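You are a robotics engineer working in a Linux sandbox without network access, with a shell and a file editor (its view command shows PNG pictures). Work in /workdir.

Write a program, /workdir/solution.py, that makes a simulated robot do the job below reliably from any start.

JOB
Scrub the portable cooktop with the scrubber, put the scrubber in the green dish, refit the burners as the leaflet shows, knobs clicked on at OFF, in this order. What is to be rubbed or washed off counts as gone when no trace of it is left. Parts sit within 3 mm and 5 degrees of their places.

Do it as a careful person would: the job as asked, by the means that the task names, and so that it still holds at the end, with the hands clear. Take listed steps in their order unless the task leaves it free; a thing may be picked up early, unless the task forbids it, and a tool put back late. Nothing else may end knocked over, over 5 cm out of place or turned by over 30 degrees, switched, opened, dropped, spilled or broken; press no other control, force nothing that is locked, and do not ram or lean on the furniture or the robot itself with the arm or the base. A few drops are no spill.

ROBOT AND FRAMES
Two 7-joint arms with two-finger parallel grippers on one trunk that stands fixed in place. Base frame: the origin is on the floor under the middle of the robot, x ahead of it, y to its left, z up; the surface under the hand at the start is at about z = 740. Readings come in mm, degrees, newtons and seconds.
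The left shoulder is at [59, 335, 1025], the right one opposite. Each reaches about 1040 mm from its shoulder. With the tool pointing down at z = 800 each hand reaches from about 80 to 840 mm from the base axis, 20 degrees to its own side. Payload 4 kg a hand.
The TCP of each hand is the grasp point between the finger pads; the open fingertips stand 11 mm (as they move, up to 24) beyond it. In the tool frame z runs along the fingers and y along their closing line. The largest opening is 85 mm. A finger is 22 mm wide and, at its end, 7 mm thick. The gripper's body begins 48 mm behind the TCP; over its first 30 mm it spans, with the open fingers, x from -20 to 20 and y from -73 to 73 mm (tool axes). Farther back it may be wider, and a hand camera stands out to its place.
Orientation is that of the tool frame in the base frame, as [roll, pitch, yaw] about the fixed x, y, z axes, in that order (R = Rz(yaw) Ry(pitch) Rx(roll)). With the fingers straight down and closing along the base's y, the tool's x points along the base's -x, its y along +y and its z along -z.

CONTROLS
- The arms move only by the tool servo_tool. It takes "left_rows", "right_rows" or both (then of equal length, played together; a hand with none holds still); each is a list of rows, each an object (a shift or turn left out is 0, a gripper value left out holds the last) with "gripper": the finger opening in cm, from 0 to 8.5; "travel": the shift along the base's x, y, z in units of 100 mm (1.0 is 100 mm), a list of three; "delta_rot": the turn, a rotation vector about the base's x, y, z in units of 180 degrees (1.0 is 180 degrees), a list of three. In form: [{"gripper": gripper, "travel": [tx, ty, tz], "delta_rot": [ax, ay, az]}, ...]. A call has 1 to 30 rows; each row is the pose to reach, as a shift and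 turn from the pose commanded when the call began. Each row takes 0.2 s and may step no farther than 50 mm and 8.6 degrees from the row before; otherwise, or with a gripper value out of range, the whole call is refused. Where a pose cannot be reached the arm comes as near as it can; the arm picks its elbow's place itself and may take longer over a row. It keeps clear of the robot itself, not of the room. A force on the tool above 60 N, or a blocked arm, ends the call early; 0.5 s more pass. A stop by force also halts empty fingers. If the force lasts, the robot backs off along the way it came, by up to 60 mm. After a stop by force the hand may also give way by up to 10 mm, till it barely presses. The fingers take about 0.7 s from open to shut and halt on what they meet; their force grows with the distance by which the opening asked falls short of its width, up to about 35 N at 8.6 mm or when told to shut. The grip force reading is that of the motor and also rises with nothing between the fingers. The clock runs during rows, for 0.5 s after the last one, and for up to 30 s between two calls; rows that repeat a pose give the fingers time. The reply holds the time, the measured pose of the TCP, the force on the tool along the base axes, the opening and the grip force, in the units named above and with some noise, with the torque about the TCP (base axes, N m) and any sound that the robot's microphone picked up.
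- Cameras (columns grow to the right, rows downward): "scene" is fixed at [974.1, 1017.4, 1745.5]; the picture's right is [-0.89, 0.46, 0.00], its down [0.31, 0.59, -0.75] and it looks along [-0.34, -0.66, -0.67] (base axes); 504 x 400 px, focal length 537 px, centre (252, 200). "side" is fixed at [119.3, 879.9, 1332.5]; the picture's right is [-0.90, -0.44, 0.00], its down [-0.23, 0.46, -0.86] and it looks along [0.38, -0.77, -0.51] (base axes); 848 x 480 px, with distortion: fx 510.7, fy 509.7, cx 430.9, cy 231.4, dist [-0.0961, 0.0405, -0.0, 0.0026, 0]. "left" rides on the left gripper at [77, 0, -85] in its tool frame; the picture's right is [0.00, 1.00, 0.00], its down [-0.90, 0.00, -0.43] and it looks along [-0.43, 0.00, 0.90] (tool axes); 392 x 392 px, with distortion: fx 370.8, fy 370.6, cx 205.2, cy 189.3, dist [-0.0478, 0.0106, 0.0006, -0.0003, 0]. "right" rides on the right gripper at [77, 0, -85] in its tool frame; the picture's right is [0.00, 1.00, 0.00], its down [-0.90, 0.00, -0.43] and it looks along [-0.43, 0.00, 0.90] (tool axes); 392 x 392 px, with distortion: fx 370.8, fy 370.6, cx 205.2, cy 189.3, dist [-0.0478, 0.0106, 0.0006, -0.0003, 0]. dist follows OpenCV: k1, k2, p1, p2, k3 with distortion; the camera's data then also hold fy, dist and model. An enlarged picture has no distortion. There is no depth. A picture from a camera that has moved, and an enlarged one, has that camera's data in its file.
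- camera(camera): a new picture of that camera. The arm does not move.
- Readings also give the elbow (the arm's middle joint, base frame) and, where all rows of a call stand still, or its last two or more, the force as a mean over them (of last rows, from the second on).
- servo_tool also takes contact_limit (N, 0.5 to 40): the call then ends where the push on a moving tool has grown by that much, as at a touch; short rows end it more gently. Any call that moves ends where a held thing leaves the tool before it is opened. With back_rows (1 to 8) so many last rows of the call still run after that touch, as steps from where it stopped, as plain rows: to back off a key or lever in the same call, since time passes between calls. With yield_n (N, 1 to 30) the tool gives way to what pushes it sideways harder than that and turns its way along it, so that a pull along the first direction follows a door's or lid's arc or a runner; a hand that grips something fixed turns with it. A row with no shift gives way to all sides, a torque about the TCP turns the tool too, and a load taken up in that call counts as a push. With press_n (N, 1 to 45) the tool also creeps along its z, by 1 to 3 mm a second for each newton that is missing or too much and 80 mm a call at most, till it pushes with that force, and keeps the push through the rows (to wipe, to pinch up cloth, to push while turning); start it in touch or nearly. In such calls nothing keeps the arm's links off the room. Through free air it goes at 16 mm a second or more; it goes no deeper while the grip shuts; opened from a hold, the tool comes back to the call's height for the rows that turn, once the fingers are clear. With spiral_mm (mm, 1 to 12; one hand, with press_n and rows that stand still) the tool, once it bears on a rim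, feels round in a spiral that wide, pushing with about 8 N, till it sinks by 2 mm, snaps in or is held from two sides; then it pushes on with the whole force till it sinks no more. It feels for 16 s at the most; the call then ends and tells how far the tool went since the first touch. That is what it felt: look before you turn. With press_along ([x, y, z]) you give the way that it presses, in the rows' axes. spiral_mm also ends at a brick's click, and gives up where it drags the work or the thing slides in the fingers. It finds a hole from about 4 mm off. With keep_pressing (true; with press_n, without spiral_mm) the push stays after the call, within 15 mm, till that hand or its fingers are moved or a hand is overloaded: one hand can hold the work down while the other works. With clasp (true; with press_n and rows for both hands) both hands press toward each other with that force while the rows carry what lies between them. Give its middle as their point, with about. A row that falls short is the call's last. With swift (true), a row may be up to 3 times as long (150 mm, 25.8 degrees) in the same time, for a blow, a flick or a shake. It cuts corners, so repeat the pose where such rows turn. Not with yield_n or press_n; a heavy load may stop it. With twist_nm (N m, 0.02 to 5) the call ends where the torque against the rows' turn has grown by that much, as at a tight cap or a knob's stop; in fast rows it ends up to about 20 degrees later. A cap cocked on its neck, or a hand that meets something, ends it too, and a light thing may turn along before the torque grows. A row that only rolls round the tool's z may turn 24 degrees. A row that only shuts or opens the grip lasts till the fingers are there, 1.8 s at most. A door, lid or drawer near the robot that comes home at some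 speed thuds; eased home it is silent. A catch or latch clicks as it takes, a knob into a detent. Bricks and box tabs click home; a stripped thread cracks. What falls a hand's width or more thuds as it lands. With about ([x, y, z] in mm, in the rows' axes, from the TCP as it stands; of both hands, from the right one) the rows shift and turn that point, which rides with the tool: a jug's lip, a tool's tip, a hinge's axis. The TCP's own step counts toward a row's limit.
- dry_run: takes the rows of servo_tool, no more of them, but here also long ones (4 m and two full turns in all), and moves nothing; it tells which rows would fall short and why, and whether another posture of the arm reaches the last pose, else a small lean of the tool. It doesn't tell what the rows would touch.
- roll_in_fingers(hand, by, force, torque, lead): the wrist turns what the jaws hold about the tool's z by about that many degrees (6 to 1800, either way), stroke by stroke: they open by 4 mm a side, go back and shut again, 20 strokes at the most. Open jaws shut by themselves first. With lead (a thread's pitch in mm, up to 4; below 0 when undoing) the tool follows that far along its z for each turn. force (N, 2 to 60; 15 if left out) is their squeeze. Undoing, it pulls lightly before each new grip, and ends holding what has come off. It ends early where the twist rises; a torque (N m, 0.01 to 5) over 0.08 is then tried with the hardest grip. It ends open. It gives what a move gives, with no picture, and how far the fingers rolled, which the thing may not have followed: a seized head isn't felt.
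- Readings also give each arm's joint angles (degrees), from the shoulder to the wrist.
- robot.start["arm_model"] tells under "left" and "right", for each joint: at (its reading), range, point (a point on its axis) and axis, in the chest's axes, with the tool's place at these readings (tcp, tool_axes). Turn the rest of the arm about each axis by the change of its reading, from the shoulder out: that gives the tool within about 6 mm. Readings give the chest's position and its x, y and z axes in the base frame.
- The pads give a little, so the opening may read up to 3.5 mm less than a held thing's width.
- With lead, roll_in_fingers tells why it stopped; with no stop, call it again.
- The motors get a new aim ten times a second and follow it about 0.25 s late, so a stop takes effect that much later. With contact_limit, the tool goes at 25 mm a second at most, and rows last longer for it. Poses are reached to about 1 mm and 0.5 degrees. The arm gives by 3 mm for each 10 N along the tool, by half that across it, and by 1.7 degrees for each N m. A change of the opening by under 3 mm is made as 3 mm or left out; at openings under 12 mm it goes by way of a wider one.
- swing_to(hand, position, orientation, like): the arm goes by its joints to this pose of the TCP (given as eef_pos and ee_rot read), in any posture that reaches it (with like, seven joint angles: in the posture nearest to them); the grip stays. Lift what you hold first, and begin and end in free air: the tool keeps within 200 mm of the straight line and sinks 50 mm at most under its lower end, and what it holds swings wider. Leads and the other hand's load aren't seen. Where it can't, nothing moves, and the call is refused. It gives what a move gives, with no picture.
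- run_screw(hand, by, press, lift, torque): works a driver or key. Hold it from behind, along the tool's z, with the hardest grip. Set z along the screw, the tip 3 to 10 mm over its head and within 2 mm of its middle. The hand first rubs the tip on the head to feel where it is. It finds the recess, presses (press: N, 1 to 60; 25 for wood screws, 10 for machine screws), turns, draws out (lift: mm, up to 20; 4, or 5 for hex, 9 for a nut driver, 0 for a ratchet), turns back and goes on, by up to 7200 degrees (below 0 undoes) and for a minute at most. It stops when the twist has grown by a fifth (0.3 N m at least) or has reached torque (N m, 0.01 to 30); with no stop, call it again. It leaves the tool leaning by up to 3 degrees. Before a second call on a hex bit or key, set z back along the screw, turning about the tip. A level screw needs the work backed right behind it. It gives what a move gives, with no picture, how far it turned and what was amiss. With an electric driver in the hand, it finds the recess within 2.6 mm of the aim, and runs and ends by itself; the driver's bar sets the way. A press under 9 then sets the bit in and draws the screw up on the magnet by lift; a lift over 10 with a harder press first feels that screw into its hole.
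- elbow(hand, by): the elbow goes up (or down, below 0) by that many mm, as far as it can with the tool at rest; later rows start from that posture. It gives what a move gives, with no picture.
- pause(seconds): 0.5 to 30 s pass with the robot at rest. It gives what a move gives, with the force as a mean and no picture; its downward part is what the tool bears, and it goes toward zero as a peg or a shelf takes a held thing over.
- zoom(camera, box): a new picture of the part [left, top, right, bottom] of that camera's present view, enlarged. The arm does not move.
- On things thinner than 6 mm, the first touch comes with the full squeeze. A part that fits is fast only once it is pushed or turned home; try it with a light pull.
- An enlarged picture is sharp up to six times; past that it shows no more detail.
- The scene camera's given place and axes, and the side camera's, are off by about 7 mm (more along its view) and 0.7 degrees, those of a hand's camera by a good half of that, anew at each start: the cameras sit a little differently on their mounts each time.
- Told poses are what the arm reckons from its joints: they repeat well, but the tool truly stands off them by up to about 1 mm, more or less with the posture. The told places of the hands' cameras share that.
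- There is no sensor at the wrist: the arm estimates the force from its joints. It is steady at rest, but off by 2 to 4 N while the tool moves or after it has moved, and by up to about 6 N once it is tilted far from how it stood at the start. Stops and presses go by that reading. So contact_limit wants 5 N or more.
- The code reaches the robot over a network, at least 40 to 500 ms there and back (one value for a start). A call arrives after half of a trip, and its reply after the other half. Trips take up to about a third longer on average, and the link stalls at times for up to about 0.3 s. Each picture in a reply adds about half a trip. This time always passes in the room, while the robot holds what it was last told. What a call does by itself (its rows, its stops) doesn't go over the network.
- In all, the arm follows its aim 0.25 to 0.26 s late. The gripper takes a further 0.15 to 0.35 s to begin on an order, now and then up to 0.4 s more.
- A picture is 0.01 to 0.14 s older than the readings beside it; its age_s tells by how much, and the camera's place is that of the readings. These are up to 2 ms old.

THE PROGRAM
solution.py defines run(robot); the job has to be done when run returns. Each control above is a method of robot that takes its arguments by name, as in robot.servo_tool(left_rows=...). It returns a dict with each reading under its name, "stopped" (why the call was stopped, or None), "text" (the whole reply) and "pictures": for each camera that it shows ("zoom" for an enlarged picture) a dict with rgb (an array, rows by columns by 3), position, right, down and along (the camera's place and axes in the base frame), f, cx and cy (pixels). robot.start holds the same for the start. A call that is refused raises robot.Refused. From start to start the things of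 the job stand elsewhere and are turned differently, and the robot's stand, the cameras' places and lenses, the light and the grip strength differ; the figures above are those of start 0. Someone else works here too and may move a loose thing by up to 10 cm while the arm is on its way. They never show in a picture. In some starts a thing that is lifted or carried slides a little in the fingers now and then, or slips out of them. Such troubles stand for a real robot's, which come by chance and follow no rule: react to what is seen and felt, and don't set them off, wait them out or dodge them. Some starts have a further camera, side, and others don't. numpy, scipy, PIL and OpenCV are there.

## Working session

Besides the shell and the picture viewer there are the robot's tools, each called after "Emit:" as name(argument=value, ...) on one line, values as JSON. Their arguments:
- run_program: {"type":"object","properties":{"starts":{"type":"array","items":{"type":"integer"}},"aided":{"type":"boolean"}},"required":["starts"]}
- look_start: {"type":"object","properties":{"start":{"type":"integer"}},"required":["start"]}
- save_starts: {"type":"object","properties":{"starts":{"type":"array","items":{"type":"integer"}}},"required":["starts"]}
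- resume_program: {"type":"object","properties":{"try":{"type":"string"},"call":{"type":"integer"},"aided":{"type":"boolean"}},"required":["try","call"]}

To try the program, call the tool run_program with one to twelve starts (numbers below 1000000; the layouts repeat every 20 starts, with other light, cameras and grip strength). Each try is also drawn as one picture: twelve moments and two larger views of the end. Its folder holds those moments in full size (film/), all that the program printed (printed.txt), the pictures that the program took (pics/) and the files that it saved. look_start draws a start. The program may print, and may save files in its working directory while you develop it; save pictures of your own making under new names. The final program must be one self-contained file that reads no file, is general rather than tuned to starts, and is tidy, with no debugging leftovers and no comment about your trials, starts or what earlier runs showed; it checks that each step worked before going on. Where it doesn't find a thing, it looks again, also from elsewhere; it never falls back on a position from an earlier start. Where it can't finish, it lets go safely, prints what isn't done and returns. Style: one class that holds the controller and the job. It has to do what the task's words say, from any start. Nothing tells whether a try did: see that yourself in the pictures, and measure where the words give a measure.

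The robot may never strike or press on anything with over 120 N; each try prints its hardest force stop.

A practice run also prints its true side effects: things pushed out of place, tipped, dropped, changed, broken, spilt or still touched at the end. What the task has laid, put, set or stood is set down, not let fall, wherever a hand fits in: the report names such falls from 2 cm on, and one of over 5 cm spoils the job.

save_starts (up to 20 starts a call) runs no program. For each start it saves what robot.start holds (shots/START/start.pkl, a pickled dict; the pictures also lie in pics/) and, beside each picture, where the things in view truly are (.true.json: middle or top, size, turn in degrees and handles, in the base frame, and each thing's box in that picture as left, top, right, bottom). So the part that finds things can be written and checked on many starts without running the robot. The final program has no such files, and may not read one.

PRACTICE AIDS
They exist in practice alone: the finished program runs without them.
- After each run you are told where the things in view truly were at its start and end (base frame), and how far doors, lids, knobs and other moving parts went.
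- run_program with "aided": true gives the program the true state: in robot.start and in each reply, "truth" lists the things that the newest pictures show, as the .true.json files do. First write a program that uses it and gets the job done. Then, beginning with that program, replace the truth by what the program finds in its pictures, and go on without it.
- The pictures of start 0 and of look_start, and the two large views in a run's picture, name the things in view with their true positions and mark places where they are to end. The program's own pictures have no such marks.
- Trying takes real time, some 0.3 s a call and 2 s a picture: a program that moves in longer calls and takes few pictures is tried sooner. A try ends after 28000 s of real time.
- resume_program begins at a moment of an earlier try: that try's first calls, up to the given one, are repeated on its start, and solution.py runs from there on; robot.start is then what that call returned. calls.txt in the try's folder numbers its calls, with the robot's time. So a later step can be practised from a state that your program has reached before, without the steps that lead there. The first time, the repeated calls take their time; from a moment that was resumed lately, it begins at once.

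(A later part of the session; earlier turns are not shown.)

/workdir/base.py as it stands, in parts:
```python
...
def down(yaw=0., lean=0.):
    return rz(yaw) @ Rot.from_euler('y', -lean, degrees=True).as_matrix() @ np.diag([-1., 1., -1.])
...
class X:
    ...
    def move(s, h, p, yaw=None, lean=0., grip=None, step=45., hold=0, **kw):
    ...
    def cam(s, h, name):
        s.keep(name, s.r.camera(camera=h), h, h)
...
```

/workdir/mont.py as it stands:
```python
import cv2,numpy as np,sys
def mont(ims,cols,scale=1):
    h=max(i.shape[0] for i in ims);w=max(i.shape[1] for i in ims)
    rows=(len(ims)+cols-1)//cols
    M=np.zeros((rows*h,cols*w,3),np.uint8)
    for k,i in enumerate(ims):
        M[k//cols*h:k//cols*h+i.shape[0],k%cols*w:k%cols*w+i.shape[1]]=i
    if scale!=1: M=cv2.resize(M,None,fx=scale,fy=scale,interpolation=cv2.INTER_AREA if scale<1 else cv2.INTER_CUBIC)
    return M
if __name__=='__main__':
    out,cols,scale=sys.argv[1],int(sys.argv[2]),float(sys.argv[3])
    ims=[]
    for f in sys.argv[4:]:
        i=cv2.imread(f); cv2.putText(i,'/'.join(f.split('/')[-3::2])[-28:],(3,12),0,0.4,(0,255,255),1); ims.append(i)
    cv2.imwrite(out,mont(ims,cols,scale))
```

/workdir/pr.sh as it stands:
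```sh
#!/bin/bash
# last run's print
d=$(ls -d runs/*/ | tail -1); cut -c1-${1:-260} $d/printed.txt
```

Emit:
run_program(starts=[0], aided=true)

```text
start 0: the program ran to its end; ended at 252 s after 265 calls; force stops 0; side effects: none; picture: runs/007_start0/film.png
truly, at the start (base frame, mm): scrubber middle [472.0, -365.0, 762.0], turned 135.0 degrees; portable cooktop middle [562.0, 100.0, 783.0], turned -90.0 degrees; green dish top [683.0, -221.0, 749.0], turned -178.0 degrees; large burner head middle [575.0, 497.0, 755.0], turned -88.0 degrees; large burner cap middle [578.0, 402.0, 752.0], turned -88.0 degrees; pan support middle [458.0, 443.0, 771.0], turned -88.0 degrees; small burner head middle [594.0, -170.0, 755.0], turned -90.0 degrees; small burner cap middle [592.0, -247.0, 752.0], turned -81.0 degrees; pan support middle [475.0, -220.0, 771.0], turned -90.0 degrees; burner knob middle [658.0, 495.0, 758.0], turned -123.0 degrees; burner knob middle [668.0, 368.0, 758.0], turned -152.0 degrees; knob tray middle [545.0, 446.0, 745.0], turned -88.0 degrees; scrubber tray middle [562.0, -220.0, 745.0], turned -90.0 degrees
truly, at the end (base frame, mm): scrubber middle [472.0, -365.0, 762.0], turned 135.0 degrees; portable cooktop middle [562.0, 100.0, 783.0], turned -90.0 degrees; green dish top [683.0, -221.0, 749.0], turned -178.0 degrees; large burner head middle [596.0, 200.0, 822.0], turned -88.0 degrees; large burner cap middle [597.0, 200.0, 835.0], turned -88.0 degrees; pan support middle [596.0, 200.0, 830.0], turned -90.0 degrees; small burner head middle [596.0, 1.0, 822.0], turned -90.0 degrees; small burner cap middle [596.0, 1.0, 835.0], turned -81.0 degrees; pan support middle [596.0, 0.0, 830.0], turned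 -90.0 degrees; burner knob middle [466.0, 245.0, 820.0], turned -90.0 degrees; burner knob middle [466.0, -44.0, 821.0], turned -91.0 degrees; knob tray middle [545.0, 446.0, 745.0], turned -88.0 degrees; scrubber tray middle [562.0, -220.0, 745.0], turned -90.0 degrees; green dish middle [683.0, -221.0, 752.0], turned -178.0 degrees
.7, 911.2] [179.9, 0.0, 0.0] F [0.1, -1.9, -1.2] T [0.27, -0.06, -0.07] w 12.0 35.2 q [53, 39, 19, 75, -13, 66, -32] None 232.8 []
move [465.8, -45.0, 886.2] 180 -> left [466.0, -46.1, 885.1] [179.9, 0.0, 0.0] F [-0.9, -1.0, -1.3] T [0.1, -0.12, -0.09] w 12.0 35.3 q [53, 41, 18, 77, -13, 63, -32] None 234.3 []
pause left [466.1, -46.0, 885.4] [179.9, 0.0, 0.0] F [-0.8, -1.2, -1.4] T [0.15, -0.12, -0.08] w 12.0 34.8 q [52, 41, 18, 77, -13, 63, -32] None 235.5 []
move [465.8, -45.0, 860.2] 180 -> left [465.6, -44.8, 860.4] [-179.7, -0.3, 0.0] F [-1.1, -0.3, -0.8] T [-0.08, -0.15, -0.04] w 12.0 34.2 q [53, 43, 18, 79, -14, 59, -32] None 237.1 []
pause left [465.5, -44.7, 860.3] [-179.7, -0.2, 0.0] F [-1.3, -0.4, -0.6] T [-0.08, -0.19, -0.08] w 12.0 35.0 q [53, 43, 18, 79, -14, 59, -32] None 238.3 []
move [465.8, -45.0, 842.2] 180 -> left [465.7, -45.0, 854.3] [-179.7, -0.2, 0.0] F [-2.0, -1.6, 0.4] T [0.2, -0.22, -0.04] w 12.0 34.5 q [52, 43, 18, 79, -14, 58, -32] stopped in row 5 (left hand): the force on the tool changed by as much as was asked; the commanded pose now lies on the row's line, as far along as the tool got 240.1 ["stopped in row 5 (left hand): the force on the tool changed by as much as was asked; the commanded pose now lies on the row's line, as far along as the tool got"]
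   base z 814.1022046283985
press left [465.8, -44.9, 854.3] [-179.7, -0.1, 0.0] F [-6.7, 3.0, 20.0] T [0.44, 0.06, -0.03] w 12.0 35.0 q [52, 43, 18, 79, -14, 58, -32] None 242.7 []
   base z 814.1022046283985
grip 34 left [465.6, -44.9, 854.3] [-179.7, -0.2, 0.0] F [-1.2, -1.9, 0.4] T [0.12, -0.19, -0.07] w 34.0 0.1 q [52, 43, 18, 79, -14, 58, -32] None 244.9 []
move [465.8, -45.0, 916.2] 180 -> left [465.9, -44.5, 904.2] [179.9, -0.1, 0.0] F [-0.7, -0.8, 0.3] T [0.04, -0.14, -0.03] w 34.0 0.1 q [52, 40, 18, 76, -13, 65, -32] None 246.2 []
pause left [466.0, -44.6, 904.2] [179.9, 0.0, 0.0] F [-0.8, -0.6, 0.6] T [0.01, -0.15, -0.06] w 34.0 0.1 q [52, 40, 18, 76, -13, 65, -32] None 247.3 []
[('burner knob', [466.0, 245.0, 820.0], -90.0, 0, [806.0, 834.0]), ('burner knob', [466.0, -44.0, 821.0], -91.0, 0, [807.0, 835.0])]
move [465.8, -45.0, 950.0] 180 -> left [465.4, -45.4, 950.1] [179.9, -0.1, 0.0] F [-0.3, -1.1, 0.3] T [0.19, 0.01, -0.1] w 34.0 0.1 q [52, 37, 18, 72, -11, 72, -34] None 248.7 []
move [400.0, 450.0, 1050.0] 90 -> left [400.1, 450.4, 1049.5] [-179.9, 0.2, -89.7] F [0.3, -2.5, 0.3] T [0.3, 0.12, -0.07] w 34.0 0.1 q [-52, 10, -39, 96, 7, 75, 101] None 252.0 []
```

```bash
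cd /workdir; ./pr.sh 1000 | grep -E "base z|press|grip|stop|sound|^\[|\['" | sed -E 's/stopped in row ([0-9]+) \(\w+ hand\): the force on the tool changed by as much as was asked; the commanded pose now lies on the row.s line, as far along as the tool got/CONTACT\1/g' | cut -c1-300
```

```text
grip 0 left [574.9, 497.0, 774.3] [179.9, -0.1, 0.2] F [0.1, -0.4, 0.9] T [-0.01, 0.04, -0.1] w 52.0 34.5 q [-11, 48, 11, 86, -12, 46, 27] None 16.1 []
move [596.3, 200.0, 837.4] 180 -> left [596.3, 200.1, 841.4] [-179.9, 0.0, -0.2] F [-0.7, -0.1, 0.3] T [-0.01, -0.01, 0.01] w 52.0 34.4 q [21, 44, 13, 80, -11, 56, -4] CONTACT7 28.6 ["CONTACT7"]
   base z 811.0356452796404
grip 74 left [596.3, 200.2, 841.5] [-179.9, 0.0, -0.2] F [-0.5, -0.3, 0.2] T [-0.01, 0.02, 0.01] w 74.0 0.0 q [21, 44, 13, 80, -11, 56, -4] None 30.1 []
[('large burner head', [596.0, 200.0, 822.0], -88.0, 0, [811.0, 833.0])]
grip 0 right [593.8, -170.1, 776.1] [179.9, -0.1, 0.2] F [-1.0, -0.2, -0.9] T [0.08, -0.13, 0.13] w 40.0 35.0 q [16, 50, 0, 81, 0, 48, -16] None 46.9 []
move [596.3, 0.0, 839.3] 180 -> right [596.2, 0.2, 843.0] [-179.8, -0.1, -0.1] F [-1.8, -1.0, 1.4] T [0.04, -0.26, 0.11] w 40.0 34.7 q [31, 53, 0, 59, 0, 67, -31] CONTACT7 59.1 ["CONTACT7"]
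   base z 810.6854034038378
grip 62 right [596.2, 0.2, 843.0] [-179.8, -0.1, -0.1] F [-1.7, -0.4, 1.2] T [-0.06, -0.27, 0.11] w 62.0 0.1 q [31, 53, 0, 59, 0, 67, -31] None 60.8 []
[('small burner head', [596.0, 1.0, 822.0], -90.0, 0, [811.0, 833.0])]
grip 0 right [592.0, -246.9, 771.2] [-179.9, 0.0, 0.1] F [0.6, -0.3, 0.5] T [0.03, -0.05, 0.03] w 43.2 35.0 q [8, 48, 0, 86, 0, 45, -8] None 73.0 []
   base z 826.4538941489807
grip 66 right [596.6, 0.3, 854.2] [-179.7, 0.0, -0.1] F [-1.1, 0.3, 1.2] T [-0.06, -0.12, 0.17] w 66.0 0.0 q [31, 53, 0, 58, 0, 68, -31] None 87.9 []
[('small burner cap', [596.0, 1.0, 835.0], -81.0, 0, [827.0, 843.0])]
grip 0 left [578.0, 402.0, 769.7] [-179.9, 0.0, -0.1] F [0.5, -1.4, -1.4] T [0.32, 0.12, 0.07] w 56.0 34.8 q [1, 47, 15, 90, -15, 44, 20] None 105.7 []
move [596.3, 200.0, 848.5] 180 -> left [596.3, 199.7, 852.3] [179.9, 0.1, -0.2] F [-1.7, -0.4, -0.4] T [-0.1, -0.26, 0.06] w 56.0 34.9 q [22, 43, 16, 80, -13, 58, -3] CONTACT7 117.9 ["CONTACT7"]
   base z 826.7554037387165
grip 78 left [596.3, 199.7, 852.3] [179.9, 0.1, -0.2] F [-1.6, -0.5, -0.3] T [-0.11, -0.22, 0.07] w 78.8 0.0 q [22, 43, 16, 80, -13, 58, -3] None 119.3 []
[('large burner cap', [597.0, 200.0, 835.0], -88.0, 0, [827.0, 843.0])]
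grip 0 left [490.0, 412.6, 804.9] [179.9, 0.3, -43.0] F [-0.2, -1.1, 0.1] T [0.23, -0.03, 0.03] w 6.0 33.6 q [-6, 36, 6, 106, -5, 37, 59] None 131.4 []
move [627.4, 168.9, 859.6] 135 -> left [627.8, 168.5, 864.1] [179.9, 0.1, -44.7] F [-0.7, 0.3, -2.6] T [-0.19, -0.15, -0.05] w 6.0 34.5 q [18, 47, 4, 68, -3, 64, 31] CONTACT6 145.5 ["CONTACT6"]
   base z 803.4551414513197
grip 30 left [627.2, 169.3, 864.1] [179.9, 0.1, -44.7] F [-0.6, 0.0, -0.7] T [-0.06, -0.1, 0.01] w 30.0 0.2 q [18, 47, 4, 69, -3, 64, 31] None 146.9 []
[('pan support', [596.0, 200.0, 830.0], -90.0, 0, [803.0, 857.0]), ('pan support', [475.0, -220.0, 771.0], -90.0, 0, [744.0, 798.0])]
grip 0 right [505.4, -188.5, 804.5] [179.9, 0.0, 45.1] F [-0.9, -1.2, 1.0] T [-0.03, -0.06, -0.15] w 6.0 33.4 q [20, 38, 4, 100, -3, 40, 31] None 162.9 []
move [627.4, 31.1, 859.6] 225 -> right [627.9, 31.9, 863.4] [179.7, 0.0, 45.0] F [-0.4, 0.4, -3.0] T [0.01, 0.01, -0.13] w 6.0 34.3 q [33, 60, 3, 41, -2, 78, 13] CONTACT7 176.7 ["CONTACT7"]
   base z 802.7551414513197
grip 30 right [627.8, 32.1, 862.5] [179.7, 0.0, 45.0] F [-1.3, -0.6, 0.9] T [0.0, -0.23, -0.08] w 30.0 0.1 q [33, 60, 3, 41, -2, 78, 13] None 179.3 []
[('pan support', [596.0, 200.0, 830.0], -90.0, 0, [803.0, 857.0]), ('pan support', [596.0, 0.0, 830.0], -90.0, 0, [803.0, 857.0])]
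grip 0 left [658.3, 495.2, 784.9] [179.7, 0.0, -33.4] F [-1.4, 0.0, 4.0] T [-0.04, 0.08, -0.07] w 12.0 34.9 q [-10, 56, 11, 64, -10, 59, 55] None 196.3 []
move [465.8, 245.0, 842.2] 180 -> left [465.7, 244.8, 853.9] [180.0, 0.0, 0.3] F [-0.1, -0.6, 0.0] T [-0.02, -0.03, -0.11] w 12.0 35.1 q [24, 29, 17, 109, -12, 43, 0] CONTACT5 208.4 ["CONTACT5"]
   base z 813.7022046283985
press left [465.6, 245.6, 846.8] [179.8, -0.1, 0.3] F [-6.6, 1.1, 19.6] T [0.16, 0.09, -0.05] w 12.0 34.9 q [23, 29, 16, 109, -12, 42, 0] None 211.1 ['heard: snap']
   base z 806.6022046283985
grip 34 left [465.5, 245.5, 846.8] [179.9, -0.1, 0.3] F [-0.2, -1.4, 0.1] T [0.16, -0.03, -0.05] w 34.0 0.1 q [23, 29, 16, 109, -12, 42, 0] None 212.9 []
[('burner knob', [466.0, 245.0, 820.0], -90.0, 0, [806.0, 834.0]), ('burner knob', [668.0, 368.0, 758.0], -152.0, 0, [744.0, 771.0])]
grip 0 left [668.3, 368.2, 784.4] [179.7, 0.2, -62.3] F [-1.0, -1.0, -0.3] T [0.02, -0.17, 0.02] w 12.0 34.8 q [-1, 55, 4, 67, -4, 57, 68] None 225.6 []
move [465.8, -45.0, 842.2] 180 -> left [465.7, -45.0, 854.3] [-179.7, -0.2, 0.0] F [-2.0, -1.6, 0.4] T [0.2, -0.22, -0.04] w 12.0 34.5 q [52, 43, 18, 79, -14, 58, -32] CONTACT5 240.1 ["CONTACT5"]
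   base z 814.1022046283985
press left [465.8, -44.9, 854.3] [-179.7, -0.1, 0.0] F [-6.7, 3.0, 20.0] T [0.44, 0.06, -0.03] w 12.0 35.0 q [52, 43, 18, 79, -14, 58, -32] None 242.7 []
   base z 814.1022046283985
grip 34 left [465.6, -44.9, 854.3] [-179.7, -0.2, 0.0] F [-1.2, -1.9, 0.4] T [0.12, -0.19, -0.07] w 34.0 0.1 q [52, 43, 18, 79, -14, 58, -32] None 244.9 []
[('burner knob', [466.0, 245.0, 820.0], -90.0, 0, [806.0, 834.0]), ('burner knob', [466.0, -44.0, 821.0], -91.0, 0, [807.0, 835.0])]
```

```bash
cd /workdir; R=runs/007_start0; python3 mont.py v/a.png 6 .85 $R/x_{lh,sc,sul,kn1}_{low,held,over,near,seated,done}.png
```

```text
(no output)
```

View /workdir/v/a.png

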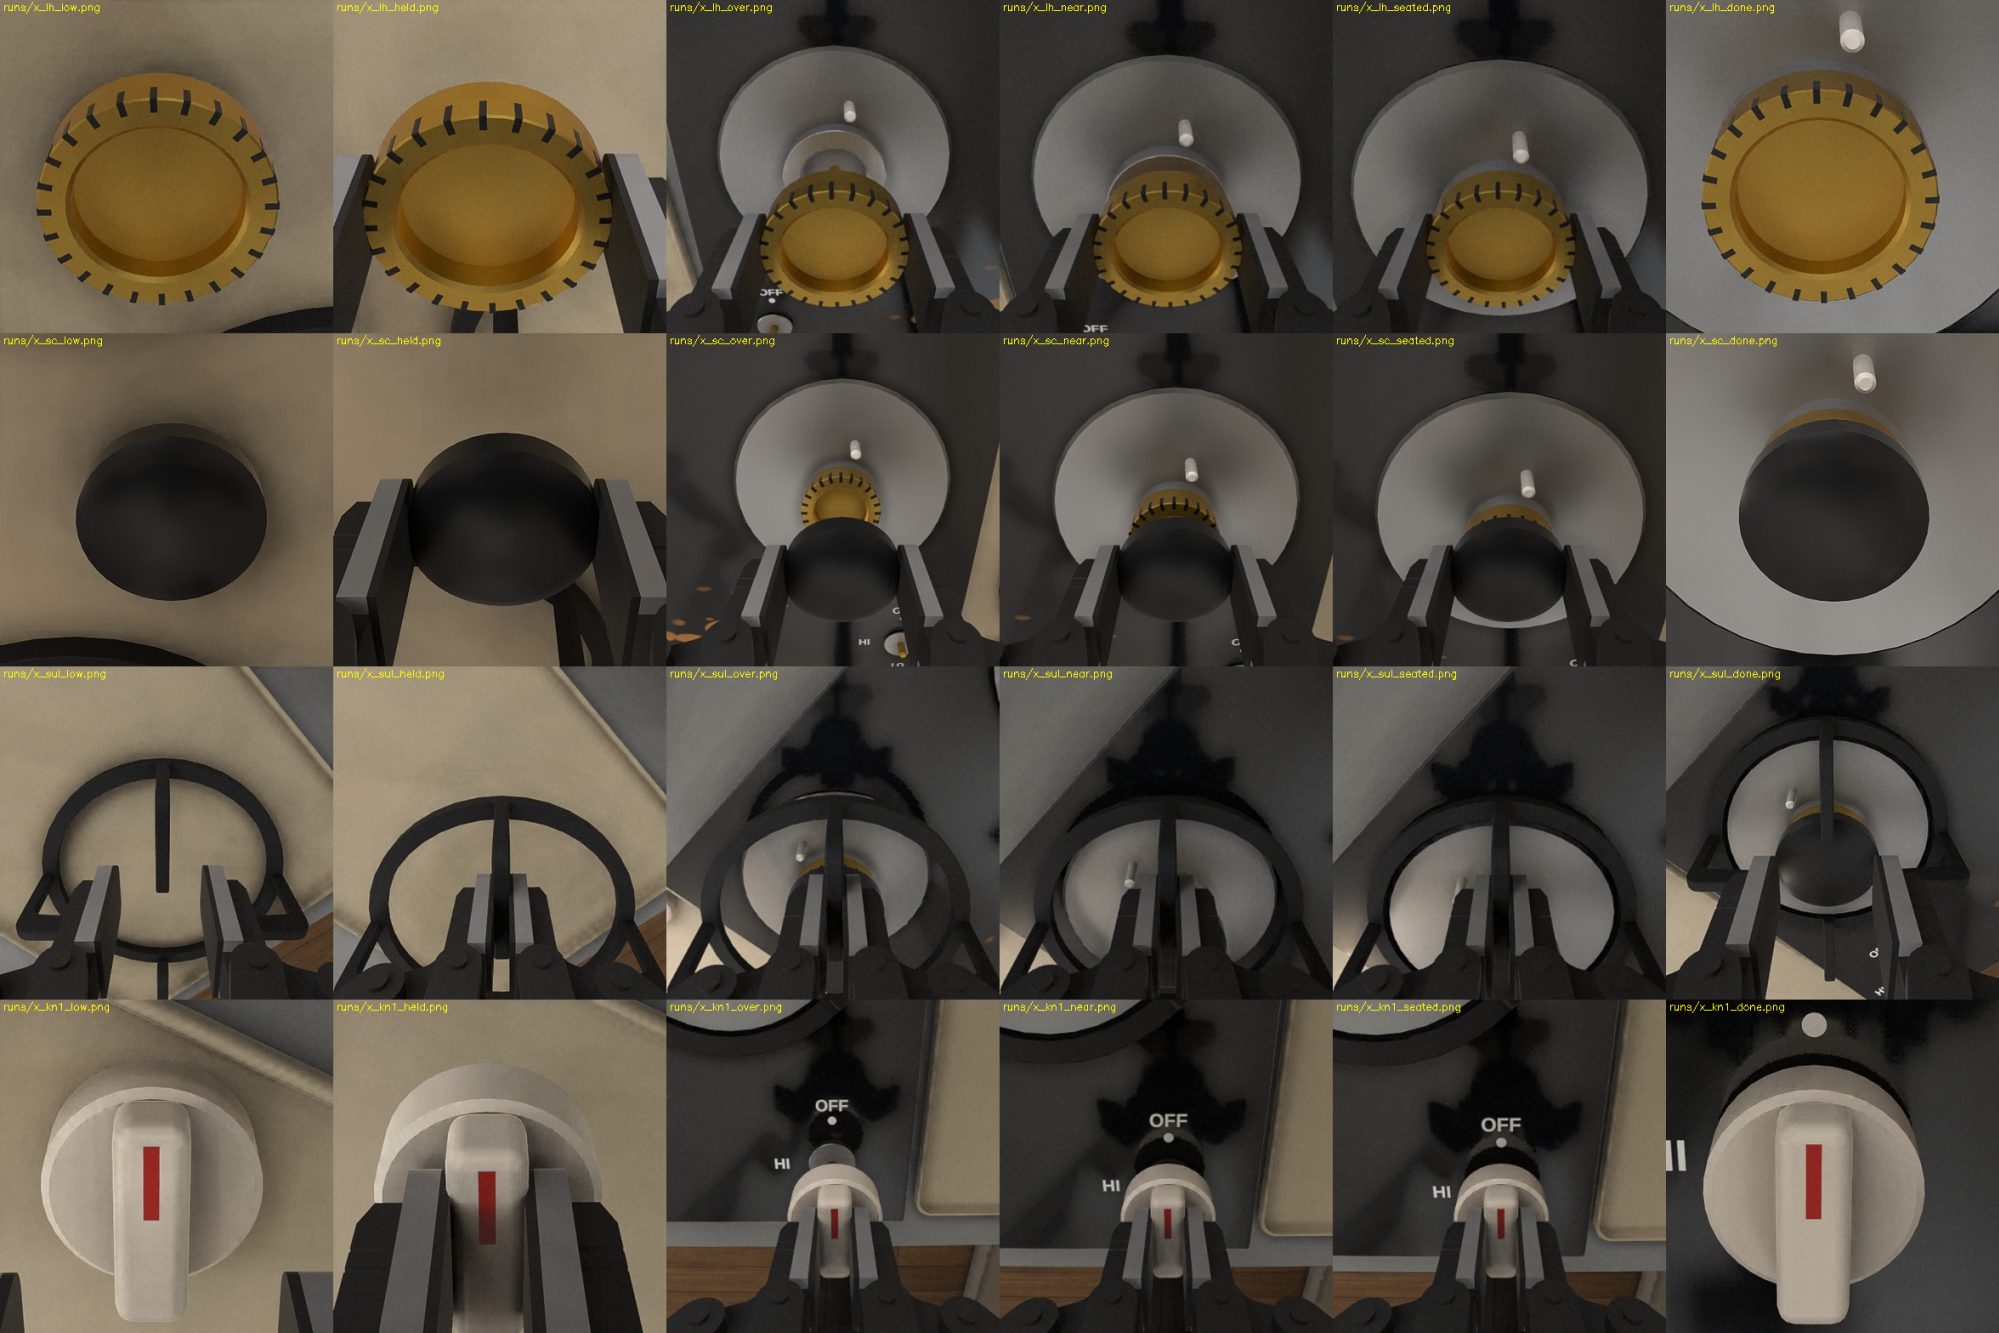

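```bash
cd /workdir; cat > e4.py <<'E'
def run(robot):
    x = X(robot)
    T = robot.start['truth']; pickle.dump(T, open('x_truth.pkl','wb'))
    ck = [t for t in T if t['name']=='portable cooktop'][0]['centre']
    def over(h, px, py, name):
        R = down(180, -25.5)
        x.move(h, np.array([px, py, 1310]) - R @ [77, 0, -85], 180, -25.5, hold=1); x.cam(h, name)
    x.move('right', [380, -380, 1120], -90)
    over('left', 480, 60, 'mid')
    over('left', ck[0]+170, ck[1], 'far')
    over('left', ck[0]+30, ck[1]+360, 'left')
    over('right', ck[0]+30, ck[1]-380, 'right')
E
cat base.py e4.py > solution.py
```

```text
(no output)
```

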